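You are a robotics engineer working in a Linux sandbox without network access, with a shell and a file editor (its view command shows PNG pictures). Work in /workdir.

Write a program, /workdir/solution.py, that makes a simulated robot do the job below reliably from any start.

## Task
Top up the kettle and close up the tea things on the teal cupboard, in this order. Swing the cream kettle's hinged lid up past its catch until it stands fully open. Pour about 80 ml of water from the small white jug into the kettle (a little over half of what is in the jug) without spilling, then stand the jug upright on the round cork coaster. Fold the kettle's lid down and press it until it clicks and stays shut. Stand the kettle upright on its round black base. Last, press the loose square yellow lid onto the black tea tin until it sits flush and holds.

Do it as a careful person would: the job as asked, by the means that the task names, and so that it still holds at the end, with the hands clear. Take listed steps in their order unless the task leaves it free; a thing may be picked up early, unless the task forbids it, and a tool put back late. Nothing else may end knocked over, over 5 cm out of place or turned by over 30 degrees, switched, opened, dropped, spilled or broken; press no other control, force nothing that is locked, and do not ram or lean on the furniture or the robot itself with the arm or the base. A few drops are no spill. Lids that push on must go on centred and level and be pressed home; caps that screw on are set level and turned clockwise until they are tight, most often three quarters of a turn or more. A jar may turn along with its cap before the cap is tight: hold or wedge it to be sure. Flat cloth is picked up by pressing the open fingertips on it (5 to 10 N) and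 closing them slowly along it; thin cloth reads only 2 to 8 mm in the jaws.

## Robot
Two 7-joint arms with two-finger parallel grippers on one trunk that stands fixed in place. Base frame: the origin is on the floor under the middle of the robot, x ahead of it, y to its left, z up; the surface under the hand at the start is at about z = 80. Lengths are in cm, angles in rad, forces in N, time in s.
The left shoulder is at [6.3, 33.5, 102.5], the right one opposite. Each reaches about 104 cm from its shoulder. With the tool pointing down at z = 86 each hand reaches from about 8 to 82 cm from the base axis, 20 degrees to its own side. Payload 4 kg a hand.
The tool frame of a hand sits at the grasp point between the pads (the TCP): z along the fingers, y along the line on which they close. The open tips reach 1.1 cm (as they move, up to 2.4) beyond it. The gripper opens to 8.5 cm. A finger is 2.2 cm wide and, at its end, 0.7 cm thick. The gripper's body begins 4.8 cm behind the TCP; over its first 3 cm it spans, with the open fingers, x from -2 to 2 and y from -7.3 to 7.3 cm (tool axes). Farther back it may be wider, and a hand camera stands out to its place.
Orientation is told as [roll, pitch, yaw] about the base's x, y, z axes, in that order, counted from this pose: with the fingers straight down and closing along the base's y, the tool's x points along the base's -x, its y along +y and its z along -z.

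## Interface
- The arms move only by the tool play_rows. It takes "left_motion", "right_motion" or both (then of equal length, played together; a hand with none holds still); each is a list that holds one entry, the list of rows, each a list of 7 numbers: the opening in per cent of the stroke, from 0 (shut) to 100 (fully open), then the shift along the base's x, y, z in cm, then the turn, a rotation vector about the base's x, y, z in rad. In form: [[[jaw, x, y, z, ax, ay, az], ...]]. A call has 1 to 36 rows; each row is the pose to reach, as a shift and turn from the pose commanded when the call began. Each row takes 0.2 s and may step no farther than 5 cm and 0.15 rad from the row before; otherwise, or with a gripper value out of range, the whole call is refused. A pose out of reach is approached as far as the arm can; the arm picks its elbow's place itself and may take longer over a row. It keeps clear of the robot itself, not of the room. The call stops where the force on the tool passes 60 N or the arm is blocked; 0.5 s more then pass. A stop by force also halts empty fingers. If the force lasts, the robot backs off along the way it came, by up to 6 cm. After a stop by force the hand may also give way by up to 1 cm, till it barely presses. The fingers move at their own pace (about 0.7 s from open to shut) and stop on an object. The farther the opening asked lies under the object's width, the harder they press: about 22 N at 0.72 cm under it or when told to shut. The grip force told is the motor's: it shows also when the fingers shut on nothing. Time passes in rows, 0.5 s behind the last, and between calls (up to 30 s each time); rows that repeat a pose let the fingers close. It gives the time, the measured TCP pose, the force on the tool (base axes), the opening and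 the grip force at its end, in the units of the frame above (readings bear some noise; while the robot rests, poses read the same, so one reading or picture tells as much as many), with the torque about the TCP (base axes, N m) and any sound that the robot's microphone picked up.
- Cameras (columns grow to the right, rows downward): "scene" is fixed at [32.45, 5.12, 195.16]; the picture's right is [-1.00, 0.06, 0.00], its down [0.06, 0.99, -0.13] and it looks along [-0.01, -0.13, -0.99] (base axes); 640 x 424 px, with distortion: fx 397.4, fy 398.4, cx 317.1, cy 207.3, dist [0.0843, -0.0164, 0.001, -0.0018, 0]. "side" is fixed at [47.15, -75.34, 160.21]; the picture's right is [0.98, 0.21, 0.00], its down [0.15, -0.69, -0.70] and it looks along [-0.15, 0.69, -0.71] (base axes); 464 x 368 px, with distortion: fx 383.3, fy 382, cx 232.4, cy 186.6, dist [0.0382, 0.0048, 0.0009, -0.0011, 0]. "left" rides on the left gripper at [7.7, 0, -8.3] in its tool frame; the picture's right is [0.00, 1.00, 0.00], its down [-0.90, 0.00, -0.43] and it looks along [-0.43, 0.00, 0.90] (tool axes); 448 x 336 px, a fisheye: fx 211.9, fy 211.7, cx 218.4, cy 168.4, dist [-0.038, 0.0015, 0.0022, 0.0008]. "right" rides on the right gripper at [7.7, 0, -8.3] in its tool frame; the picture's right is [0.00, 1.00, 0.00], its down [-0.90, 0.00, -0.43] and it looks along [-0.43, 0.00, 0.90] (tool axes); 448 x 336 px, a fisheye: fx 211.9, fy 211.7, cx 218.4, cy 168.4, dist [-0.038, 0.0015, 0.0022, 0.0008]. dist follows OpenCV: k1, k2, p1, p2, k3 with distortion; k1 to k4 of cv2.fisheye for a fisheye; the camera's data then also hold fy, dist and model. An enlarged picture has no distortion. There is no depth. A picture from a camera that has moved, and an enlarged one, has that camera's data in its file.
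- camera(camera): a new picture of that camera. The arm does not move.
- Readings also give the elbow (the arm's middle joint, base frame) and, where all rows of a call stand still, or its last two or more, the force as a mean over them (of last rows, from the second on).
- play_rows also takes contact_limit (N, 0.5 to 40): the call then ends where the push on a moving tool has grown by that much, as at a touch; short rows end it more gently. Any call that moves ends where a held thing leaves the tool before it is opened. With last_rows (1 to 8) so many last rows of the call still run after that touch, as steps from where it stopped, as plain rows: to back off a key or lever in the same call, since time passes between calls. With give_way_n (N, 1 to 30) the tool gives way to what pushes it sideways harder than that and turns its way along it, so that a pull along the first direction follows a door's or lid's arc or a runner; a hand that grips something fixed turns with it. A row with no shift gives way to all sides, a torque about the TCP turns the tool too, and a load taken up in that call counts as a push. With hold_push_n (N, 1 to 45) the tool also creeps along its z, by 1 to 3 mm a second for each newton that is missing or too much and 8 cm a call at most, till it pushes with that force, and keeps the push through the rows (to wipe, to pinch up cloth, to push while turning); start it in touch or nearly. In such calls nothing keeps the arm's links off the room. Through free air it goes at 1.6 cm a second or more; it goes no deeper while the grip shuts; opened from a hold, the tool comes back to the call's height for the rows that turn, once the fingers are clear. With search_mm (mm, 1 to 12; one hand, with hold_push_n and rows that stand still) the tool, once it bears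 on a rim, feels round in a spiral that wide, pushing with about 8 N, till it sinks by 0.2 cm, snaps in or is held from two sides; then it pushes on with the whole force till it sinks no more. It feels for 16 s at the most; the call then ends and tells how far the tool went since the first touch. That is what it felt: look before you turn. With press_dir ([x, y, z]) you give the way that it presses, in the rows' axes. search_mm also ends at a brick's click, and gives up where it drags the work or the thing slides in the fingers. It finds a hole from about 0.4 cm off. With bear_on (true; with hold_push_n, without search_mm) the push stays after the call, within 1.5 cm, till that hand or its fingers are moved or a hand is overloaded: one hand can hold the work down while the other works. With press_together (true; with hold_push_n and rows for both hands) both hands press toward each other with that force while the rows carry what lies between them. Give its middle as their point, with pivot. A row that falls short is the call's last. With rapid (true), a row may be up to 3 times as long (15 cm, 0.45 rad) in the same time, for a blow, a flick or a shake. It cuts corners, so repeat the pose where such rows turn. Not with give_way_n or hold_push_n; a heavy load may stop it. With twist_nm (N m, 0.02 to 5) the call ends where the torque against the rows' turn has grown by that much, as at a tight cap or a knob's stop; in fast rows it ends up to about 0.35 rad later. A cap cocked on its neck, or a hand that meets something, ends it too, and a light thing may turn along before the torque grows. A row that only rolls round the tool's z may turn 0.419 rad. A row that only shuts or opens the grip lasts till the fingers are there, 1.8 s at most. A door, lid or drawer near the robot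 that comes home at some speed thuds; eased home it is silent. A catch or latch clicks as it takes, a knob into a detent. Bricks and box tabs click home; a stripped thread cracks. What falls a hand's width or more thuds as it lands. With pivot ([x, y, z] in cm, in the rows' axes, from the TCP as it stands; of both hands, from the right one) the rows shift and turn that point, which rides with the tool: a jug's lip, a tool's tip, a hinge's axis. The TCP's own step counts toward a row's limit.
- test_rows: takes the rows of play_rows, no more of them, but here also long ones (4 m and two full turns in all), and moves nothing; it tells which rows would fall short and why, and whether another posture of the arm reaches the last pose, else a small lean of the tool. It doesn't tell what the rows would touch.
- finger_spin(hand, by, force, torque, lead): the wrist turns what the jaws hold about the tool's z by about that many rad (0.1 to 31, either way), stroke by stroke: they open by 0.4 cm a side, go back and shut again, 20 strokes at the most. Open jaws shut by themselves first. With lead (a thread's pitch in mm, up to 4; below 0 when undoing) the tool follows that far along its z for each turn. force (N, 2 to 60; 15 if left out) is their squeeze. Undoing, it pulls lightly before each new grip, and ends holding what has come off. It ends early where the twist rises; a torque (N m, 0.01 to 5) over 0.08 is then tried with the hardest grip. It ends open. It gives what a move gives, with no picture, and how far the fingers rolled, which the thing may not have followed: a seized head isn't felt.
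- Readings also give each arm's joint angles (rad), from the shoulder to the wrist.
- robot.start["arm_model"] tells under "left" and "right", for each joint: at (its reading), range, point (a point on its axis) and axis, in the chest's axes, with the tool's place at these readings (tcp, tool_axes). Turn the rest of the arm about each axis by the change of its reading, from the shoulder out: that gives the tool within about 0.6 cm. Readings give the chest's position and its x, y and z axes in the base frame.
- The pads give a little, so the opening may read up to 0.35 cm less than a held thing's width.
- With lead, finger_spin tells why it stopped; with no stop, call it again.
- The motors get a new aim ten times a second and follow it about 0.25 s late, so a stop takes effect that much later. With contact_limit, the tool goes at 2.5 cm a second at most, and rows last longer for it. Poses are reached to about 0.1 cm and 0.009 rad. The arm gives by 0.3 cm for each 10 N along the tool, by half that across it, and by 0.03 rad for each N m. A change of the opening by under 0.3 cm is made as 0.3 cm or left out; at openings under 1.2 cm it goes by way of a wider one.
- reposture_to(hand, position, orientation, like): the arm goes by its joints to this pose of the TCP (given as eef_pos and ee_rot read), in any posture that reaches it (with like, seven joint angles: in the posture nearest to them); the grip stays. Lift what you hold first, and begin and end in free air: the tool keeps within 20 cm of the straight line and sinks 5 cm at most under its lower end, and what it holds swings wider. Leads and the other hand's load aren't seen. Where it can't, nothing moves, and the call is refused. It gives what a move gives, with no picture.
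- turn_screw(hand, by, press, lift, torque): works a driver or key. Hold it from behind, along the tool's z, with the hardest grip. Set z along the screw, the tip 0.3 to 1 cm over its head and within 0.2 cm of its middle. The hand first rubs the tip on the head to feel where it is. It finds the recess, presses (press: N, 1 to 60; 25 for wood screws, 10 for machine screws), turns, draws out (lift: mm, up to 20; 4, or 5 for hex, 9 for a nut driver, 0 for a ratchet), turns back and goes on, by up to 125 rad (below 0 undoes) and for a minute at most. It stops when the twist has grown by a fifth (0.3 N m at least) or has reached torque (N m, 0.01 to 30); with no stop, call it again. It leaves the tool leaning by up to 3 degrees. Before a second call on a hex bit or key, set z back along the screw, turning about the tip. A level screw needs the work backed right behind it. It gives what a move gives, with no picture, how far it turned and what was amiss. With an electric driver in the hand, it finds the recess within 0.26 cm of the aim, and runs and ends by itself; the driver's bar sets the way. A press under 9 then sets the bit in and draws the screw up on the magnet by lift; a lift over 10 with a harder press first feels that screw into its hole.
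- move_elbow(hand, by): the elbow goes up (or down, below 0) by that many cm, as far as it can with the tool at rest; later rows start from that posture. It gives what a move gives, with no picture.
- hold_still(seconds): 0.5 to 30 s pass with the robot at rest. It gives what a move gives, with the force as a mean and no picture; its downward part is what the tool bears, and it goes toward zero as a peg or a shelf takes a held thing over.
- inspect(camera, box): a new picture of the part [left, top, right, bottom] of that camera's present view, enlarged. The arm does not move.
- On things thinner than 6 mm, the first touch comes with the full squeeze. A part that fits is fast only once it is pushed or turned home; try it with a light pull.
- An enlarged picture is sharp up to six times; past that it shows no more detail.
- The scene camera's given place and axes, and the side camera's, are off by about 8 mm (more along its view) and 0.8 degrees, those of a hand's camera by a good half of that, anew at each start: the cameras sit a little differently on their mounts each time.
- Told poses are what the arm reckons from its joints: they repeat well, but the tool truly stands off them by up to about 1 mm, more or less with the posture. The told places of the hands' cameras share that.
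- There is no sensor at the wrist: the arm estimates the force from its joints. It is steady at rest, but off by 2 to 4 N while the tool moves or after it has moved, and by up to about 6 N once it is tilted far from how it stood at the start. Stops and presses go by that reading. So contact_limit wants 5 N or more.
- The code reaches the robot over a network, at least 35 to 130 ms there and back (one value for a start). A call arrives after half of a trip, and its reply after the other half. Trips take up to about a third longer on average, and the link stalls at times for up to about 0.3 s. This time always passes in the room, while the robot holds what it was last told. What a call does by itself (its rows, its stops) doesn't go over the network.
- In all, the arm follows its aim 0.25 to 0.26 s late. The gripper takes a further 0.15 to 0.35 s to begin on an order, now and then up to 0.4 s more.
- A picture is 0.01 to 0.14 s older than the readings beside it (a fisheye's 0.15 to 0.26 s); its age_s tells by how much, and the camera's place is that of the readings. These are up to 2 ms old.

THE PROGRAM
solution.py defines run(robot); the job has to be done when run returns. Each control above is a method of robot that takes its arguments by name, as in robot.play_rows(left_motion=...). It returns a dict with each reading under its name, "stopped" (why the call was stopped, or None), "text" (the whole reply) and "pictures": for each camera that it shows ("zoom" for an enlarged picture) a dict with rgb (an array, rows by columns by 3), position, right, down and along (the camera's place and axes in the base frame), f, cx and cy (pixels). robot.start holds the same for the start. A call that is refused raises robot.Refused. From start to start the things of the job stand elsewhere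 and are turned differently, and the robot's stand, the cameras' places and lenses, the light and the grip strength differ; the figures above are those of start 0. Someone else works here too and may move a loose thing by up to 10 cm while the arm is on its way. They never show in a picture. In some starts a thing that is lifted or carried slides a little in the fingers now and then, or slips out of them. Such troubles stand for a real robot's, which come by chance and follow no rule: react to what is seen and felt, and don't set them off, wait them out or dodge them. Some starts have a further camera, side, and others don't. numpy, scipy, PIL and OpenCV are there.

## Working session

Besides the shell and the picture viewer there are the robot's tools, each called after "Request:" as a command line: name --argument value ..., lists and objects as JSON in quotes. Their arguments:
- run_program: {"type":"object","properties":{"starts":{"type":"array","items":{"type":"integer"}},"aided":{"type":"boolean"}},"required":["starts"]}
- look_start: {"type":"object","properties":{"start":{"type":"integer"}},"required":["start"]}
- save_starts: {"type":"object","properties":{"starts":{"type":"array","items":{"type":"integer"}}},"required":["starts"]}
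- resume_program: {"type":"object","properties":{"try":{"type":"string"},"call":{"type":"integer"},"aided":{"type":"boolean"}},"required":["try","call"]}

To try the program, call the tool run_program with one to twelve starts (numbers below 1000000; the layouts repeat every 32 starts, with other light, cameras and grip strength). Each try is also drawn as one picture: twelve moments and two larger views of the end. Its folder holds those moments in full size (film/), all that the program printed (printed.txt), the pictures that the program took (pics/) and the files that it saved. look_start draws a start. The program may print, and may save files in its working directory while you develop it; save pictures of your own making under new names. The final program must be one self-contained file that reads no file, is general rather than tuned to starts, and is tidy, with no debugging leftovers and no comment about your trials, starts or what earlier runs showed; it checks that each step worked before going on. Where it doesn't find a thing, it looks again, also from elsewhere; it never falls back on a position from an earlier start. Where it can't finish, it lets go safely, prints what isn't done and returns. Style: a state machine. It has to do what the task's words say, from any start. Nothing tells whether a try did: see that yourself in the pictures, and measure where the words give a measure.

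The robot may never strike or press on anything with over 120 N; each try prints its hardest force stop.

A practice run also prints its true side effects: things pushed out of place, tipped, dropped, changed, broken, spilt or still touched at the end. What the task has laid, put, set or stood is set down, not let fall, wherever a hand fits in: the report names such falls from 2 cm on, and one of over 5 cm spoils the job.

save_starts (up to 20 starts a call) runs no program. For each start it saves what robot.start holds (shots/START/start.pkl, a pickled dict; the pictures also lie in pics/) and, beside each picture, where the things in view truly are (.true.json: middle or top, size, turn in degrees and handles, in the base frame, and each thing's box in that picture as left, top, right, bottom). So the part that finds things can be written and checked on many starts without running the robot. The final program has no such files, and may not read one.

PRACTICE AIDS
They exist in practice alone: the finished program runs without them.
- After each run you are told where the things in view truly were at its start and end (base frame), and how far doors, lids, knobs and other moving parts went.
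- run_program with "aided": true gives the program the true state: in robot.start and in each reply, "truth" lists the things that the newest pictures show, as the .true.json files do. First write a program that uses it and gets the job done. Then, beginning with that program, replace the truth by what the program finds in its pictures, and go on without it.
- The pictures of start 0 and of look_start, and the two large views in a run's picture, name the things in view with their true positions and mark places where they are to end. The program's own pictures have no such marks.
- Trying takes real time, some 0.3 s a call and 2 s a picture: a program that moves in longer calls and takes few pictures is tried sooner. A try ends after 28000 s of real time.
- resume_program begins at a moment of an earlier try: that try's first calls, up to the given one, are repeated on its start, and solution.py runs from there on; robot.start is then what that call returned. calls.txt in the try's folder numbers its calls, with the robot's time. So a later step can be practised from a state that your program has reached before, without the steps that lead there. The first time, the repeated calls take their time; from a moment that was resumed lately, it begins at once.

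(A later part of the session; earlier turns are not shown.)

```bash
cd /workdir && cat src/a_geometry.py src/b_planner.py
```

```text
"""Top up the kettle and close up the tea things.

Lengths are in cm and angles in rad. A pose is a 4 x 4 matrix in the robot's base frame. A thing's own
frame stands in the middle of its foot, with z up and x toward its handle.
"""
from collections import Counter, namedtuple
from contextlib import contextmanager
from itertools import islice, product

import cv2
import numpy as np
from scipy.ndimage import gaussian_filter1d, map_coordinates
from scipy.optimize import least_squares
from scipy.spatial.transform import Rotation

TABLE, CUPBOARD_DEPTH = 80.0, 43.8
SIDES = {"left": 1, "right": -1}
OTHER = {"left": "right", "right": "left"}
FINGERS_DOWN = np.diag([-1.0, 1.0, -1.0])


class Trouble(Exception):
    """A step did not work out."""


# ----------------------------------------------------------------------------- geometry

def rigid(rotation, position):
    pose = np.eye(4)
    pose[:3, :3], pose[:3, 3] = rotation, position
    return pose


def shift(x=0.0, y=0.0, z=0.0):
    return rigid(np.eye(3), (x, y, z))


def turn(x=0.0, y=0.0, z=0.0, about=(0.0, 0.0, 0.0)):
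    """The turn by the rotation vector (x, y, z) about a point."""
    rotation = Rotation.from_rotvec([x, y, z]).as_matrix()
    return rigid(rotation, np.asarray(about) - rotation @ about)


def standing(x, y, yaw=0.0, z=TABLE):
    return shift(x, y, z) @ turn(z=yaw)


def inverse(pose):
    return np.linalg.inv(pose)


def apply(pose, points):
    return np.asarray(points, float) @ np.swapaxes(pose[..., :3, :3], -1, -2) + (
        pose[..., None, :3, 3] if pose.ndim > 2 else pose[:3, 3])


def unit(vectors):
    return vectors / (np.linalg.norm(vectors, axis=-1, keepdims=True) + 1e-12)


def circle(count):
    return np.arange(count) * 2 * np.pi / count


def yaw_of(pose):
    return np.arctan2(pose[1, 0], pose[0, 0])


def tilt_of(pose):
    return np.arccos(np.clip(abs(pose[2, 2]), 0, 1))


def rotation_between(first, second):
    return Rotation.from_matrix(second[..., :3, :3] @ np.swapaxes(first[..., :3, :3], -1, -2)).as_rotvec()


def apart(first, second):
    """Distance and angle between two poses."""
    return (np.linalg.norm(first[..., :3, 3] - second[..., :3, 3], axis=-1),
            np.linalg.norm(rotation_between(first, second), axis=-1))


def tool_at(point, camera_side, lean=(0.0, 0.0), beyond=0.0):
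    """The tool with its camera toward an azimuth, its wrist tipped along x and y, and point beyond its TCP."""
    upright = turn(z=camera_side + np.pi) @ rigid(FINGERS_DOWN, 0)
    return shift(*point) @ turn(-lean[1], lean[0]) @ upright @ shift(z=-beyond)


def steps_along(poses, length, angle, eased=False):
    """The poses after the first on the way through all of them, at most a length and an angle apart."""
    poses = np.asarray(poses)
    turns = rotation_between(poses[:-1], poses[1:])
    moves = np.diff(poses[:, :3, 3], axis=0)
    spans = np.maximum(np.linalg.norm(moves, axis=1) / length, np.linalg.norm(turns, axis=1) / angle) + 1e-9
    pace = np.ones(max(1, int(np.ceil(spans.sum()))))
    if eased:
        pace = np.r_[0.3, 0.7, pace[2:], 0.7, 0.3]
    where = np.interp(np.cumsum(pace) / pace.sum() * spans.sum(), np.r_[0, np.cumsum(spans)], np.arange(len(poses)))
    index = np.minimum(where.astype(int), len(spans) - 1)
    part = (where - index)[:, None]
    steps = poses[index]
    steps[:, :3, :3] = Rotation.from_rotvec(turns[index] * part).as_matrix() @ steps[:, :3, :3]
    steps[:, :3, 3] += moves[index] * part
    return steps


# ----------------------------------------------------------------------------- shapes

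# What stands in the way, as upright cylinders in the thing's frame: x, y, radius, bottom, top.
KETTLE_BODY = [(0, 0, 7.9, 0, 6), (0, 0, 7.4, 6, 12), (0, 0, 6.8, 12, 17), (0, 0, 6.2, 17, 19.9),
               (-6.4, 0, 1.8, 15.5, 19.8), (7.3, 0, 1.3, 16.8, 20.3), (9.7, 0, 1.4, 16.5, 19.4),
               (12.1, 0, 1.6, 4, 19), (9.5, 0, 1.6, 3, 6), (4.5, -8.9, 1.8, 0, 3.2)]
SHUT_LID = [(0, 0, 4.0, 19.9, 21.1), (-1.35, 0, 1.3, 21, 22.8)]
OPEN_LID = [(5.3, y, 1.3, 19.9, 30.3) for y in (-4.6, -2.3, 0, 2.3, 4.6)] + [(7.0, 0, 1.3, 26.2, 28.8)]
CYLINDERS = {
    "jug": [(0, 0, 3.8, 0, 6), (0, 0, 3.2, 6, 10), (-3.0, 0, 1.0, 8.5, 10), (4.6, 0, 1.0, 2.5, 9.4),
            (6.6, 0, 1.0, 3.5, 9)],
    "tin": [(x, y, 2.6, 0, 11.4) for x in (-1.6, 1.6) for y in (-1.6, 1.6)],
    "lid": [(0, 0, 5.3, 0, 1.9)],
    "coaster": [(0, 0, 5.0, 0, 0.6)],
    "base": [(0, 0, 9.0, 0, 2.3)],
    "timer": [(0, 0, 3.6, 0, 5.5)],
    "spoon": [(0, 0, 7.0, 0, 1.5)],
    "plug": [(0, 0, 4.5, -6, 4.5)],
}

# What is carried, as spheres in the thing's frame: x, y, z, radius.
SPHERES = {
    "jug": [(0, 0, 3.8, 3.8), (0, 0, 6.7, 3.2), (-3.2, 0, 9.4, 0.8), (6.0, 0, 7.6, 1.6), (6.0, 0, 4.8, 1.4)]
    + [(r * np.cos(a), r * np.sin(a), z, 0.8) for a in circle(6) for r, z in ((2.3, 9.3), (2.0, 0.8))],
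    "lid": [(x, y, 0.9, 0.9) for x in (-3.2, 0, 3.2) for y in (-3.2, 0, 3.2)],
    "kettle": [(0, 0, 7.5, 7.4), (0, 0, 14.5, 6.7), (-6.6, 0, 18.4, 1.6), (11.9, 0, 17, 1.8), (12.1, 0, 12, 1.6),
               (11.5, 0, 6, 1.8), (4.6, -9.1, 2.2, 1.4)]
    + [(r * np.cos(a), r * np.sin(a), z, 1.8) for a in circle(10) for r, z in ((6.0, 1.8), (4.4, 18.5))],
}
FINGER_SPHERES = 4


def hand_spheres(gap):
    """The hand as spheres in the tool frame, the fingers first."""
    tip, knuckle = 2.4 - 1.3 * (gap / 8.5) ** 2, 6.0 + 1.3 * gap / 8.5
    paired = [(0, gap / 2 + 0.3, tip - 1.1, 1.1), (0, gap / 2 + 0.9, tip - 3.6, 1.4),
              (0, knuckle - 1.9, -5.2, 1.7), (0, knuckle - 1.9, -8.4, 1.9), (0, 1.8, -6.9, 2.1),
              (-3.9, 1.2, -9.5, 1.6), (-3.9, 1.2, -11.0, 1.6), (6.3, 3.0, -15.1, 1.9)]
    middle = [(8.0, 0, -9.8, 2.0), (5.3, 0, -11.8, 2.2), (6.3, 0, -15.1, 1.9), (0, 0, -11.8, 3.8), (0, 0, -15.2, 3.9),
              (0, 0, -19.0, 4.2), (0, 0, -23.0, 4.8), (0, 0, -27.0, 5.0), (0, 0, -31.0, 5.6)]
    return np.array([(x, side * y, z, r) for x, y, z, r in paired for side in (-1, 1)] + middle)


class World:
    """Where the things stand, and how much room they leave."""

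    ROBOT = [(6, 33, 6.5, 0, 108), (6, -33, 6.5, 0, 108), (-3, 0, 6, 0, 200)]

    def __init__(self):
        self.poses = {}
        self.wall = 62.0
        self.kettle_open = False

    def cylinders(self, name):
        if name == "kettle":
            return KETTLE_BODY + (OPEN_LID if self.kettle_open else SHUT_LID)
        return CYLINDERS[name]

    def room(self, centres, radii, exempt=None, on_table=None):
        """The free distance round each sphere. exempt maps a thing to the spheres that may touch it."""
        room = np.minimum(self.wall - centres[..., 0], centres[..., 2] - TABLE + (0 if on_table is None else 9 * on_table))
        for x, y, radius, _, top in self.ROBOT:
            side = np.hypot(centres[..., 0] - x, centres[..., 1] - y) - radius
            room = np.minimum(room, np.maximum(side, centres[..., 2] - top))
        for name, pose in self.poses.items():
            parts = np.array(self.cylinders(name))
            middles = apply(pose, parts[:, :3] * (1, 1, 0))
            extent = (np.hypot(parts[:, 0], parts[:, 1]) + parts[:, 2]).max()
            near = centres[..., 2] - radii < pose[2, 3] + parts[:, 4].max() + 5
            near &= np.hypot(centres[..., 0] - pose[0, 3], centres[..., 1] - pose[1, 3]) - radii < extent + 5
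            if exempt and name in exempt:
                near &= ~exempt[name]
            offsets = centres[near][:, None] - middles
            side = np.hypot(offsets[..., 0], offsets[..., 1]) - parts[:, 2]
            ends = np.maximum(offsets[..., 2] - parts[:, 4], parts[:, 3] - offsets[..., 2])
            distance = np.where((side > 0) & (ends > 0), np.hypot(side, ends), np.maximum(side, ends))
            room[near] = np.minimum(room[near], distance.min(axis=1))
        return room - radii


# ----------------------------------------------------------------------------- planning

class Arm:
    """One arm's kinematics, for many postures at once."""

    def __init__(self, model, chest):
        self.rest = np.array(model["at"])
        self.limits = np.array(model["range"])
        self.points = np.array(model["point"]) + chest
        self.axes = unit(np.array(model["axis"]))
        self.tool = rigid(np.array(model["tool_axes"]).T, np.array(model["tcp"]) + chest)
        self.shoulder = self.points[1]
        self.twists = np.zeros((7, 4, 4))
        self.twists[:, :3, :3] = np.cross(np.eye(3), self.axes[:, None])
        self.twists[:, :3, 3] = np.cross(self.points, self.axes)

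    def chain(self, joints):
        """The tool's pose, and a point on each joint with its axis."""
        change = (joints - self.rest)[..., None, None]
        links = np.eye(4) + np.sin(change) * self.twists + (1 - np.cos(change)) * (self.twists @ self.twists)
        for index in range(1, 7):
            links[:, index] = links[:, index - 1] @ links[:, index]
        points = np.einsum("njab,jb->nja", links[..., :3, :3], self.points) + links[..., :3, 3]
        return links[:, 6] @ self.tool, points, np.einsum("njab,jb->nja", links[..., :3, :3], self.axes)

    def follow(self, start, paths):
        """The postures along tool paths of equal length, with the least joint motion as the robot does it."""
        joints, postures, places = np.tile(start, (len(paths), 1)), [], []
        for goal in np.swapaxes(paths, 0, 1):
            for _ in range(2):
                tool, points, axes = self.chain(joints)
                twist = 0.5 * np.cross(tool[:, :3, :3], goal[:, :3, :3], axis=1).sum(axis=2)
                error = np.concatenate([(goal[:, :3, 3] - tool[:, :3, 3]) / 100, twist], axis=1)
                jacobian = np.concatenate([np.cross(axes, tool[:, None, :3, 3] - points) / 100, axes], axis=2)
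                square = np.swapaxes(jacobian, 1, 2) @ jacobian + 1e-5 * np.eye(6)
                joints = joints + np.clip((jacobian @ np.linalg.solve(square, error[..., None]))[..., 0], -0.6, 0.6)
            postures.append(joints)
            places.append(points[:, (1, 3, 5)])
        return np.stack(postures, axis=1), np.stack(places, axis=1)

    @staticmethod
    def link_centres(places):
        """Points along the upper arm and the forearm, from the places of shoulder, elbow and wrist."""
        weights = [(0.6, 0.4, 0), (0.3, 0.7, 0), (0, 1, 0), (0, 0.75, 0.25), (0, 0.5, 0.5), (0, 0.25, 0.75)]
        return np.einsum("kj,...ja->...ka", np.array(weights), places)


Load = namedtuple("Load", "name in_tool")
Option = namedtuple("Option", "poses cost detail", defaults=(0.0, None))
Route = namedtuple("Route", "hand way poses detail joints cost")


class Planner:
    """Picks, from ways of doing a step, those that the arm can reach and follow without touching anything."""

    def __init__(self, world, arms):
        self.world, self.arms = world, arms
        self.joints = {hand: arm.rest for hand, arm in arms.items()}
        self.random = np.random.default_rng(0)

    def body(self, hand):
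        """Spheres that cover an arm as it stands."""
        tool, points, _ = self.arms[hand].chain(self.joints[hand][None])
        spheres = hand_spheres(8.5)
        links = Arm.link_centres(points[0, (1, 3, 5), :])
        return np.vstack([apply(tool[0], spheres[:, :3]), links]), np.r_[spheres[:, 3], np.full(len(links), 6.0)]

    def hand_room(self, poses, gap, load=None, touch=(), ignore=(), seated=False):
        """The free distance round the hand and its load at each pose. Fingers and load may meet things in touch."""
        spheres = hand_spheres(gap)
        count = len(spheres)
        if load:
            carried = np.array(SPHERES[load.name])
            spheres = np.vstack([spheres, np.c_[apply(load.in_tool, carried[:, :3]), carried[:, 3]]])
        index = np.arange(len(spheres))
        working = (index < FINGER_SPHERES) | (index >= count)
        exempt = {name: working for name in touch}
        exempt.update({name: index >= 0 for name in list(ignore) + ([load.name] if load else [])})
        return self.world.room(apply(poses, spheres[:, :3]), spheres[:, 3], exempt, working if seated else None).min(axis=-1)

    def detour(self, hand, start, goal, style, level):
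        """Poses to pass between start and goal. With level, the tool turns only about the vertical."""
        if style == 0:
            return [goal]
        draw = self.random.uniform
        low = max(start[2, 3], goal[2, 3])
        height = draw(low, max(low + 3, 118.0 if style > 3 else 108.0))
        middle = turn(*rotation_between(start, goal) / 2) @ start
        middle[:3, 3] = *(start[:2, 3] + goal[:2, 3]) / 2, height
        if style > 2:
            middle[:2, 3] = np.minimum(middle[:2, 3] + draw((-14, -12), (4, 12)), (self.world.wall - 14, 60))
        if style % 2 == 0 and level:
            middle[:3, :3] = turn(z=draw(-np.pi, np.pi))[:3, :3] @ middle[:3, :3]
        elif style % 2 == 0:
            home = unit(self.arms[hand].shoulder[:2] - middle[:2, 3])
            middle = tool_at(middle[:3, 3], draw(-np.pi, np.pi), draw(0, 0.6) * home + draw(-0.35, 0.35, 2))
        rise, fall = ([shift(z=draw(0.5, 1.0) * (height - end[2, 3])) @ end] if end[2, 3] < height - 4 else []
                      for end in (start, goal))
        return rise + [middle] + fall + [goal]

    def routes(self, hand, options, gap, load=None, touch=(), ignore=(), joints=None, tight=0.5, keep=20, tries=10):
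        """The options that can be done, cheapest first, each with the way from the present posture to its start."""
        arm = self.arms[hand]
        joints = self.joints[hand] if joints is None else joints
        start = arm.chain(joints[None])[0][0]
        ranked = []
        for option in options:
            poses = np.array(option.poses)
            reach = np.linalg.norm(poses[:, :3, 3] - 31 * poses[:, :3, 2] - arm.shoulder, axis=1)
            if reach.min() > 26.5 and reach.max() < 72.5:
                steps = steps_along(np.concatenate([poses[:1], poses]), 2.0, 0.1)
                room = self.hand_room(steps, gap, load, touch, ignore, seated=True).min()
                if room > tight:
                    strain = max(0, reach.max() - 66) / 6 + max(0, 32 - reach.min()) / 6
                    ranked.append((option.cost + strain + max(0, 2.5 - room), option, steps))
        ranked.sort(key=lambda entry: entry[0])

        candidates = []
        for cost, option, steps in ranked[:keep]:
            ends = self.hand_room(np.array([start, option.poses[0]]), gap, load, ignore=ignore)
            needed = min(1.8, ends.min() - 0.15)
            for style in range(tries):
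                way = self.detour(hand, start, option.poses[0], style, level=load is not None)
                travel = steps_along([start] + way, 3.0, 0.12)
                room = self.hand_room(travel, gap, load, ignore=ignore)
                if room.min() > needed:
                    crowding = 0.05 * np.maximum(0, 3.5 - room).sum()
                    candidates.append((cost + crowding + 0.015 * len(travel), option, way, np.concatenate([travel, steps])))
        if not candidates:
            return []

        length = max(len(path) for *_, path in candidates)
        paths = np.array([path[np.minimum(np.arange(length), len(path) - 1)] for *_, path in candidates])
        postures, places = arm.follow(joints, paths)
        slack = np.minimum(postures - arm.limits[:, 0], arm.limits[:, 1] - postures)
        first_slack = np.minimum(joints - arm.limits[:, 0], arm.limits[:, 1] - joints)
        slack = np.where(slack > first_slack - 0.02, np.maximum(slack, 0.15), slack).min(axis=(1, 2))
        jumps = np.abs(np.diff(postures, axis=1, prepend=np.tile(joints, (len(paths), 1, 1)))).max(axis=2)
        links = Arm.link_centres(places)
        link_room = self.world.room(links[:, :, 1:], 5.5, {name: np.True_ for name in ignore}).min(axis=(1, 2))
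        centres, radii = self.body(OTHER[hand])
        own = np.concatenate([links, apply(paths, [(0, 0, -z) for z in (2, 10, 20, 31)])], axis=2)[:, ::2]
        squares = (own ** 2).sum(axis=-1)[..., None] + (centres ** 2).sum(axis=-1) - 2 * own @ centres.T
        arm_room = (np.sqrt(np.maximum(squares, 0)) - radii - 8).min(axis=(1, 2, 3))

        best = {}
        for index, (cost, option, way, _) in enumerate(candidates):
            if slack[index] > 0.1 and jumps[index].max() < 0.45 and link_room[index] > 1 and arm_room[index] > 0:
                cost += (0.08 * jumps[index].sum() + 4 * max(0, 0.4 - slack[index])
                         + 5 * max(0, jumps[index].max() - 0.22) + 0.5 * max(0, abs(postures[index, -1, 2]) - 0.6))
                if id(option) not in best or cost < best[id(option)].cost:
                    best[id(option)] = Route(hand, way, option.poses, option.detail, postures[index, -1], cost)
        return sorted(best.values(), key=lambda route: route.cost)
```

```bash
cd /workdir && cat src/c_options.py src/d_controls.py
```

```text
# ----------------------------------------------------------------------------- ways of doing each step

HINGE, KNOB, LID_SWING = (6.05, 0, 19.9), (-1.35, 0, 22.25), np.radians(82)
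KETTLE_TOE, KETTLE_HANG, KETTLE_LIFT = (-7.3, 0, 0), np.radians(30), 3.5
JUG_LIP, POUR_END = (-3.95, 0, 10), np.radians(80)
COASTER_TOP, BASE_FLOOR, TIN_SEAT = 0.6, 1.7, 10.1
STAND_OFF = 9.0


def backed(pose, distance=STAND_OFF):
    return pose @ shift(z=-distance)


def knob_pose(swing, camera_side, leans, sideways):
    """The tool on the knob of the lid at that angle, in the kettle's frame."""
    part = swing / LID_SWING
    lean = (leans[0] + part * (leans[1] - leans[0]), sideways * (0.35 + 0.65 * part))
    return tool_at(apply(turn(y=swing, about=HINGE), KNOB), camera_side, lean, beyond=1.55 + 0.3 * abs(sideways))


def swing_options(kettle, opening):
    """Take the knob, swing the lid along its arc and draw back."""
    angles = np.linspace(0, LID_SWING, 13)[::1 if opening else -1]
    for side, first, last, sideways in product((0, np.pi), (-0.25, 0, 0.25), (-0.2, 0, 0.25, 0.5), (0, -0.25, 0.25)):
        arc = [kettle @ knob_pose(angle, side, (first, last), sideways) for angle in angles]
        yield Option([backed(arc[0], 5)] + arc + [backed(arc[-1], 5)], 2 * abs(first) + abs(last) + 6 * abs(sideways))


def press_options(point):
    """Press down on a point with the tips of the shut fingers."""
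    for side, (size, toward) in product(circle(12), [(0, 0)] + list(product((0.15, 0.3), circle(6)))):
        touch = tool_at(point, side, size * np.array([np.cos(toward), np.sin(toward)]), beyond=2.4)
        yield Option([shift(z=3) @ touch, touch], 5 * size)


def put_options(hold, stands, lift):
    """Lower a held thing onto one of the stands and draw the hand back. hold is the tool in the thing's frame."""
    for stand, cost in stands:
        yield Option([shift(z=lift) @ stand @ hold, stand @ hold, backed(stand @ hold, 6)], cost, stand)


def take_options(stands, holds, lift):
    """Reach for a thing by one of the holds and lift it."""
    for (stand, extra), (hold, cost) in product(stands, holds):
        pose = stand @ hold
        yield Option([backed(pose), pose, shift(z=lift) @ pose], cost + extra, (stand, hold))


# From above round the neck, to move the upright jug.
JUG_TOP_HOLDS = [(tool_at((0, 0, 8.8), side, (lean, 0)), 4 * abs(lean))
                 for side in (0, np.pi) for lean in (0, -0.2, 0.2)]
# From the side with one finger through the handle: the jug cannot swivel between the pads as it pours.
JUG_SIDE_HOLDS = [(tool_at((0, 0, 6.15), -side * np.pi / 2, (0, side * lean)), cost)
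                  for side in (-1, 1) for lean, cost in ((1.0, 0), (1.15, 0.1), (1.3, 0.3), (0.88, 0.8))]
KETTLE_HOLDS = [(tool_at((8.3, 0, 18.7), side, (lean, 0)), 2 * abs(lean - 0.25))
                for side in (0, np.pi) for lean in (0.25, 0.5, 0.75, 0, -0.2, -0.4)]
LID_HOLDS = [(tool_at((0, 0, 1.45 + 1.1 * abs(lean)), side, lean * np.array([np.cos(side), np.sin(side)])), 3 * abs(lean))
             for side in circle(4) for lean in (0, -0.2, 0.2, -0.4, 0.4)]


def pouring_jug(mouth, tilt, height):
    """The jug at that tilt, its lip over the kettle's mouth, which is a pose with x toward the jug."""
    back = np.interp(tilt, (0, 0.45, 0.8, 1.1), (5.0, 3.5, 2.5, 2.0))
    rise = max(height, np.interp(tilt, (0, 0.45, 0.8, 1.1), (12.5, 10.0, 6.5, 4.0)))
    return mouth @ shift(back, 0, rise) @ turn(y=-tilt) @ shift(*-np.array(JUG_LIP))


def pour_options(kettle, hold):
    for side, off, height in product(circle(24), (0.5, 2.0), (4.0, 5.5, 7.0)):
        mouth = kettle @ shift(-off, 0, 19.7) @ turn(z=side)
        tilts = np.linspace(0, POUR_END, 9)
        poses = [pouring_jug(mouth, tilt, height) @ hold for tilt in np.r_[tilts, tilts[-2::-1]]]
        yield Option(poses, 0.6 * (height - 4.0) + 0.5 * off, (mouth, height))


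def rocking(kettle, hold, drag=0.0, swing=0.0):
    """The tool while it rocks the kettle over its toe to the angle at which it hangs, dragging and swinging it."""
    return [kettle @ turn(z=swing * max(0, 1.2 * part - 0.2), about=KETTLE_TOE) @ shift(drag * part)
            @ turn(y=-part * KETTLE_HANG, about=KETTLE_TOE) @ hold for part in np.linspace(0, 1, 7)]


def kettle_take_options(kettle):
    for (hold, cost), drag, swing in product(KETTLE_HOLDS, (0, 5, 10), (0, -0.5, 0.5, -1.0, 1.0)):
        rock = rocking(kettle, hold, drag, swing)
        poses = [backed(rock[0], 6)] + rock + [shift(z=KETTLE_LIFT) @ rock[-1]]
        yield Option(poses, cost + 0.2 * drag + 2 * abs(swing), (kettle, hold))


def kettle_put_options(hold, stands):
    for stand, cost in stands:
        rock = rocking(stand, hold)[::-1]
        yield Option([shift(z=TABLE + KETTLE_LIFT - stand[2, 3]) @ rock[0]] + rock + [backed(rock[-1], 4)], cost, stand)


def look_options(point, distance, slants):
    """Have a point in front of the camera and clear of the fingers, seen at one of the slants from straight above."""
    for (slant, cost), toward, side in product(slants, circle(8), circle(8)):
        if slant or not toward:
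            sight = tool_at(point, side, slant * np.array([np.cos(toward), np.sin(toward)]))
            for off in (0.0, 0.2):
                yield Option([sight @ shift(z=-distance) @ turn(y=off) @ shift(-7.7, 0, 8.4)], cost + off)


def overview_options(hand, outward):
    """High over the cupboard, the camera on the far side and looking down."""
    for x, camera in product((38, 34), (0, -0.4, 0.4)):
        yield Option([tool_at((x, SIDES[hand] * outward, 116), camera, (-0.55, 0))], abs(camera) + (38 - x) / 8)


# ----------------------------------------------------------------------------- moving

# The length and the angle of one row.
BRISK, STEADY, GENTLE, CREEP = (4.5, 0.12), (2.6, 0.09), (1.2, 0.06), (0.4, 0.03)


class Slipped(Trouble):
    """A held thing left the fingers."""


def insist(search, what):
    """The best result of a search for routes, which tries other detours each time."""
    for _ in range(4):
        found = search()
        if found:
            return found[0] if isinstance(found, list) else found
    raise Trouble(f"found no way to {what}")


class Controls:
    """The robot's controls, in terms of tool poses."""

    def __init__(self, robot, planner):
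        self.robot, self.planner = robot, planner
        self.readings = dict(robot.start)
        self.openings = {hand: 8.5 for hand in SIDES}
        self.clicks = 0

    def call(self, control, **arguments):
        try:
            reply = getattr(self.robot, control)(**arguments)
        except self.robot.Refused as refusal:
            raise Trouble(f"{control} was refused: {refusal}")
        self.readings.update(reply)
        self.clicks += "click" in reply["text"]
        for hand in SIDES:
            self.planner.joints[hand] = np.array(self.readings[f"{hand}_joint angles"])
        return reply

    def pose(self, hand):
        rotation = Rotation.from_euler("xyz", self.readings[f"{hand}_ee_rot"]).as_matrix()
        return rigid(rotation @ FINGERS_DOWN, self.readings[f"{hand}_eef_pos"])

    def gap(self, hand):
        return self.readings[f"{hand}_finger_gap"]

    def force(self, hand):
        return np.array(self.readings[f"{hand}_wrist_force"])

    def play(self, hand, steps, **limits):
        """Play one row for each pose, and tell why the call was stopped, if it was."""
        start, steps = self.pose(hand), np.asarray(steps)
        rows = np.c_[np.full(len(steps), self.openings[hand] / 0.085), steps[:, :3, 3] - start[:3, 3],
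                     rotation_between(start, steps)]
        reply = self.call("play_rows", **{f"{hand}_motion": [rows.clip(max=100).tolist()]}, **limits)
        if "left the tool" in reply["text"]:
            raise Slipped("the thing slipped out of the fingers")
        return reply["stopped"]

    def move(self, hand, poses, pace, rest=0, slack=1.5, **limits):
        """Go through the poses and rest for some rows. With limits, tell whether they ended the move."""
        steps = steps_along([self.pose(hand)] + list(poses), pace[0] / 2, pace[1] / 2)
        while len(steps):
            start = self.pose(hand)
            fits = apart(start, steps[:2 * (33 - rest)])[1] < 2.0
            count = len(fits) if fits.all() else fits.argmin()
            rows = steps_along([start] + list(steps[:count]), *pace, eased=True)
            steps = steps[count:]
            stopped = self.play(hand, np.concatenate([rows] + [rows[-1:]] * rest)[:36], **limits)
            if stopped and limits:
                return True
            distance, angle = apart(self.pose(hand), rows[-1])
            if stopped or distance > slack or angle > slack / 15:
                raise Trouble(f"the {hand} hand did not get where it should ({stopped or 'it fell short'})")
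        return False

    def travel(self, hand, options, pace=BRISK):
        """Take the empty hand to the best of the options."""
        gap = max(self.gap(hand), self.openings[hand])
        options = list(options)
        route = insist(lambda: self.planner.routes(hand, options, gap, tries=16), f"move the {hand} hand on")
        self.move(hand, route.way, pace, rest=2)

    def park(self, hand):
        """Take the hand out of the way, to where its camera has an overview, and raise the elbow."""
        self.travel(hand, overview_options(hand, 42))
        self.openings[hand] = 8.5
        self.call("move_elbow", hand=hand, by=25)
        self.wait(hand, 3)

    def wait(self, hand, rows, **limits):
        return self.play(hand, [self.pose(hand)] * rows, **limits)

    def grip(self, hand, opening):
        """Drive the fingers to an opening and give the one they reach."""
        self.openings[hand] = opening
        self.wait(hand, 5)
        return self.gap(hand)
```

```bash
cd /workdir && cat src/e_vision.py src/e_water.py src/f_eyes.py src/g_choices.py
```

```text
# ----------------------------------------------------------------------------- pictures

CAMERA_MOUNT = rigid(np.array([[0, 1, 0], [-0.9024, 0, -0.4309], [-0.4309, 0, 0.9024]]).T, (7.7, 0, -8.4))
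PAD_BOXES = ((90, 180, 170, 290), (265, 180, 345, 290))


class View:
    """A picture with the pose of its camera and the spheres of the robot that hide things in it."""

    def __init__(self, picture, pose, blockers):
        self.rgb, self.pose, self.blockers = picture["rgb"], pose, blockers
        self.focal, self.centre = picture["f"], np.array([picture["cx"], picture["cy"]])
        self.fisheye = picture.get("dist")

    def project(self, points):
        local = (points - self.pose[:3, 3]) @ self.pose[:3, :3]
        if self.fisheye is None:
            return local[..., :2] / np.maximum(local[..., 2:], 1e-3) * self.focal + self.centre
        angle = np.arctan2(np.linalg.norm(local[..., :2], axis=-1), local[..., 2])[..., None]
        bent = angle * np.polyval(np.r_[self.fisheye[::-1], 1], angle ** 2)
        return unit(local[..., :2]) * bent * self.focal + self.centre


# ----------------------------------------------------------------------------- the water in the jug

# The jug's outside: heights and radii.
JUG_PROFILE = ((0, 1.25, 2.25, 3.0, 3.75, 4.5, 6.25, 7.25, 8.25, 9.0, 10), (2.7, 3.1, 3.43, 3.64, 3.73, 3.67, 3.29, 3.05, 2.94, 2.99, 3.1))
JUG_WALL, JUG_FLOOR, JUG_SILL = 0.3, 0.5, (-3.7, 9.9)


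def inner_radius(height):
    return np.interp(height, *JUG_PROFILE) - JUG_WALL


def volume_under(point, tilt):
    """The ml that the tilted jug holds under the level plane through a point (x, z) of it."""
    heights = np.linspace(JUG_FLOOR, 10, 400)
    radii = inner_radius(heights)
    edge = np.clip((point[0] + (point[1] - heights) / np.tan(max(tilt, 1e-6))) / radii, -1, 1)
    return (radii ** 2 * (np.arccos(-edge) + edge * np.sqrt(1 - edge ** 2))).mean() * (10 - JUG_FLOOR)


def tilt_that_keeps(volume):
    tilts = np.linspace(np.pi / 2, 0.5, 60)
    return np.interp(volume, [volume_under(JUG_SILL, tilt) for tilt in tilts], tilts)


# ----------------------------------------------------------------------------- looking

# For each thing: the point to look at, the radius round it that has to be seen, and from how far.
SIGHTS = {"kettle": ((2.5, 0, 18), 13.5, 28), "jug": ((1.8, 0, 7), 7.5, 23), "coaster": ((0, 0, 0.6), 7, 25),
          "base": ((0, 0, 2), 11, 28), "tin": ((0, 0, 11), 6.5, 19), "lid": ((0, 0, 1.5), 7, 20)}
FROM_ABOVE, ASLANT = ((0, 0), (0.2, 0.6), (0.4, 1.8), (0.6, 4)), ((0.65, 0), (0.5, 1))


class Eyes:
    """Finds and measures the things with the hands' cameras."""

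    def __init__(self, world, planner, controls):
        self.world, self.planner, self.controls = world, planner, controls
        self.mounts = {hand: CAMERA_MOUNT for hand in SIDES}
        self.lenses = {}

    def view(self, hand, picture):
        spheres = hand_spheres(self.controls.gap(hand))[:10]
        centres, radii = self.planner.body(OTHER[hand])
        tool = self.controls.pose(hand)
        blockers = np.vstack([np.c_[apply(tool, spheres[:, :3]), spheres[:, 3] * 1.25], np.c_[centres, radii]])
        return View(picture, tool @ self.mounts[hand], blockers)

    def picture(self, hand):
        self.lenses[hand] = self.controls.call("camera", camera=hand)["pictures"][hand]
        return self.view(hand, self.lenses[hand])

    def enlarge(self, hand, box):
        return self.view(hand, self.controls.call("inspect", camera=hand, box=[int(edge) for edge in box])["pictures"]["zoom"])

    def close_up(self, hand, point, radius):
        """An enlarged picture of a ball round a point."""
        whole = self.view(hand, self.lenses[hand])
        sight = apply(inverse(whole.pose), point)
        reach = whole.focal * np.arcsin(min(0.9, radius / np.linalg.norm(sight))) * 1.08
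        middle, size = whole.project(np.asarray(point)), np.array(whole.rgb.shape[1::-1])
        low = np.clip(middle - reach, 0, size - 40)
        return self.enlarge(hand, np.r_[low, np.clip(middle + reach, low + 40, size)])

    def calibrate(self, hand):
        """Find how the camera sits on its mount from where it sees the pads of the open fingers."""
        views = [self.enlarge(hand, box) for box in PAD_BOXES]
        self.mounts[hand] = fit_mount(views, self.controls.pose(hand), self.mounts[hand])

    def survey(self):
        """Look over the whole top from four places and note where everything stands. The hands end parked."""
        views = []
        for hand in SIDES:
            self.controls.park(hand)
        for hand in SIDES:
            if hand not in self.lenses:
                self.calibrate(hand)
            self.controls.travel(hand, overview_options(hand, 10))
            views.append(self.picture(hand))
            self.controls.park(hand)
            views.append(self.picture(hand))
        self.take_stock(views)

    def confirm(self, name, hand):
        """Measure a thing from where the hand is."""
        point, radius, _ = SIGHTS[name]
        view = self.close_up(hand, apply(self.world.poses[name], point), radius)
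        self.world.poses[name] = self.measure(name, view, self.world.poses[name])
        return self.world.poses[name]

    def study(self, name, hand=None, slants=FROM_ABOVE):
        """Go where a thing is seen well and measure it. Gives the hand that looked."""
        point, _, distance = SIGHTS[name]
        options = list(look_options(apply(self.world.poses[name], point), distance, slants))
        hands = [hand] if hand else SIDES
        route = insist(lambda: sorted((route for hand in hands for route in self.planner.routes(hand, options, 8.5, tight=1.5, keep=40, tries=5)),
                                      key=lambda route: route.cost), f"look at the {name}")
        self.controls.openings[route.hand] = 8.5
        self.controls.move(route.hand, route.way, BRISK, rest=2)
        self.confirm(name, route.hand)
        return route.hand

    def hold_on(self, name, hand, hold):
        """The tool's pose in the frame of the thing that it holds."""
        tool = self.controls.pose(hand)
        point, radius = HELD_SIGHTS[name]
        view = self.close_up(hand, apply(tool @ inverse(hold), point), radius)
        return inverse(self.measure(name, view, tool @ inverse(hold), held=True)) @ tool


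HELD_SIGHTS = {"kettle": ((2, 0, 20), 10), "jug": ((0, 0, 8.5), 5.5), "lid": ((0, 0, 1.5), 6)}


# ----------------------------------------------------------------------------- looking ahead

KNOB_OPENING, HANDLE_OPENING, JUG_WIDTH = 4.6, 5.0, 7.1
JUG_LIFT, LID_LIFT = 2.0, 3.0


class Choices:
    """Chooses hands, holds and places so that the steps that follow can be done too."""

    def __init__(self, world, planner):
        self.world, self.planner = world, planner

    @contextmanager
    def supposing(self, kettle_open=None, **poses):
        before = dict(self.world.poses), self.world.kettle_open
        self.world.poses.update(poses)
        if kettle_open is not None:
            self.world.kettle_open = kettle_open
        try:
            yield
        finally:
            self.world.poses, self.world.kettle_open = before

    def either_hand(self, options, gap, **how):
        options = list(options)
        routes = [route for hand in SIDES for route in self.planner.routes(hand, options, gap, **how)]
        return sorted(routes, key=lambda route: route.cost)

    def swings(self, opening, **how):
        return self.either_hand(swing_options(self.world.poses["kettle"], opening), KNOB_OPENING, touch=["kettle"], **how)

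    def pours(self, hand, hold, **how):
        options = pour_options(self.world.poses["kettle"], hold)
        return self.planner.routes(hand, options, JUG_WIDTH, Load("jug", inverse(hold)), **how)

    def puts(self, name, hand, hold, stands, onto=(), **how):
        load = Load(name, inverse(hold))
        if name == "kettle":
            return self.planner.routes(hand, kettle_put_options(hold, stands), HANDLE_OPENING, load, touch=onto, **how)
        options = put_options(hold, stands, JUG_LIFT if name == "jug" else LID_LIFT)
        return self.planner.routes(hand, options, 8.5, load, touch=onto, **how)

    def takes(self, name, **how):
        pose = self.world.poses[name]
        if name == "kettle":
            return self.either_hand(kettle_take_options(pose), HANDLE_OPENING, touch=[name], **how)
        holds, lift = (JUG_TOP_HOLDS, JUG_LIFT) if name == "jug" else (LID_HOLDS, LID_LIFT)
        return self.either_hand(take_options([(pose, 0)], holds, lift), 8.5, touch=[name], **how)

    def transfers(self, name, stands, onto=(), keep=20, **how):
        """Pairs of routes that take a thing and put it on one of the stands, the cheapest first."""
        pairs = [(take, put) for take in varied(self.takes(name, keep=60, **how), 10)
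                 for put in self.puts(name, take.hand, take.detail[1], stands, onto, joints=take.joints, keep=keep, **how)]
        return sorted(pairs, key=lambda pair: pair[0].cost + pair[1].cost)

    def stands_on(self, name):
        """The ways in which its partner may stand on a thing. The kettle's handle keeps off the mains cord."""
        height, count = {"coaster": (COASTER_TOP, 24), "base": (BASE_FLOOR, 24), "tin": (TIN_SEAT, 4)}[name]
        stands = [self.world.poses[name] @ shift(z=height) @ turn(z=angle) for angle in circle(count)]
        if name != "base":
            return [(stand, 0.0) for stand in stands]
        cord = unit(self.world.poses["plug"][:2, 3] - self.world.poses["base"][:2, 3])
        return [(stand, 6 * max(0, stand[:2, 0] @ cord - 0.3)) for stand in stands]

    def free_stands(self, name, spacing, count):
        """Places on the bare top where a thing could stand, costed by their distance from where it is."""
        here = self.world.poses[name]
        spheres = np.array(SPHERES[name])
        front = self.world.wall - CUPBOARD_DEPTH + (11 if name == "kettle" else 6)
        spots = [here[:2, 3]] + list(product(np.arange(front, self.world.wall - 6, spacing), np.arange(-30, 31, spacing)))
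        stands = np.array([standing(x, y, yaw) for (x, y), yaw in product(spots, circle(count))])
        centres = apply(stands, spheres[:, :3])
        room = self.world.room(centres, spheres[:, 3], {name: np.True_}, np.True_).min(axis=1)
        return [(stand, apart(here, stand)[0] / 8) for stand in stands[room > 1.5]]

    def pouring_take(self, **how):
        """A way to take the jug from the side, where it stands, from which it can be poured."""
        options = take_options([(self.world.poses["jug"], 0)], JUG_SIDE_HOLDS, JUG_LIFT)
        found = []
        for take in self.either_hand(options, 8.5, touch=["jug"], **how):
            hold = take.detail[1]
            pours = self.pours(take.hand, hold, joints=take.joints, **how)
            if len(pours) > 1:
                direct = self.puts("jug", take.hand, hold, self.stands_on("coaster"), ["coaster"], joints=pours[0].joints)
                found.append(take._replace(cost=take.cost + pours[0].cost + (direct[0].cost if direct else 4)))
        return min(found, key=lambda take: take.cost, default=None)

    def pouring_holds(self, **how):
        """The hands and holds with which the kettle could be filled, the best first."""
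        found = []
        for hand, (hold, cost) in product(SIDES, JUG_SIDE_HOLDS):
            tool = self.planner.arms[hand].chain(self.planner.joints[hand][None])[0][0]
            options = [option for option in pour_options(self.world.poses["kettle"], hold)
                       if self.planner.hand_room(np.array(option.poses[:9]), JUG_WIDTH, Load("jug", inverse(hold))).min() > how["tight"]]
            routes = self.planner.routes(hand, options, JUG_WIDTH, ignore=["jug"], keep=10, **how)
            if routes:
                found.append((routes[0].cost + cost, hand, hold))
        return sorted(found, key=lambda entry: entry[0])

    def jug_move(self, **how):
        """Routes that move the jug to where it can be taken for pouring."""
        stands = self.free_stands("jug", 7.0, 12)
        tried, found = [], []
        for _, hand, hold in self.pouring_holds(**how):
            options = take_options(stands, [(hold, 0)], JUG_LIFT)
            takes = self.planner.routes(hand, options, 8.5, ignore=["jug"], keep=60, tries=5, **how)
            for stand in [take.detail[0] for take in takes if id(take.detail[0]) not in tried][:3]:
                tried.append(id(stand))
                with self.supposing(jug=stand):
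                    take = self.pouring_take(**how)
                pairs = take and self.transfers("jug", [(stand, 0)], **how)
                if pairs:
                    found.append((take.cost + pairs[0][0].cost + pairs[0][1].cost, pairs[0]))
            if len(found) >= 4:
                break
        return min(found, key=lambda entry: entry[0], default=(0, None))[1]

    def kettle_serves(self, **how):
        """Whether the kettle can be opened, filled, closed and carried from where it stands."""
        with self.supposing(kettle_open=True):
            holds = self.pouring_holds(**how)
            if len(holds) < 2 or holds[0][0] > 5:
                return False
        with self.supposing(kettle_open=False):
            return bool(self.swings(True, tight=0.5) and self.takes("kettle", tight=0.5))

    def kettle_move(self, **how):
        """Routes that move the kettle to where it serves."""
        stands = [(stand, cost + 1.5 * (1 - stand[0, 0])) for stand, cost in self.free_stands("kettle", 6.0, 12)]
        tried = []
        for take, put in self.transfers("kettle", stands, tight=0.3, keep=40, tries=5):
            if len(tried) < 25 and not any(put.detail is other for other in tried):
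                tried.append(put.detail)
                with self.supposing(kettle=put.detail):
                    if self.kettle_serves(**how):
                        return take, put


def varied(routes, count):
    """The first of the routes that differ in their hand or hold."""
    firsts = {}
    for route in routes:
        firsts.setdefault((route.hand, id(route.detail[1])), route)
    return list(firsts.values())[:count]
```

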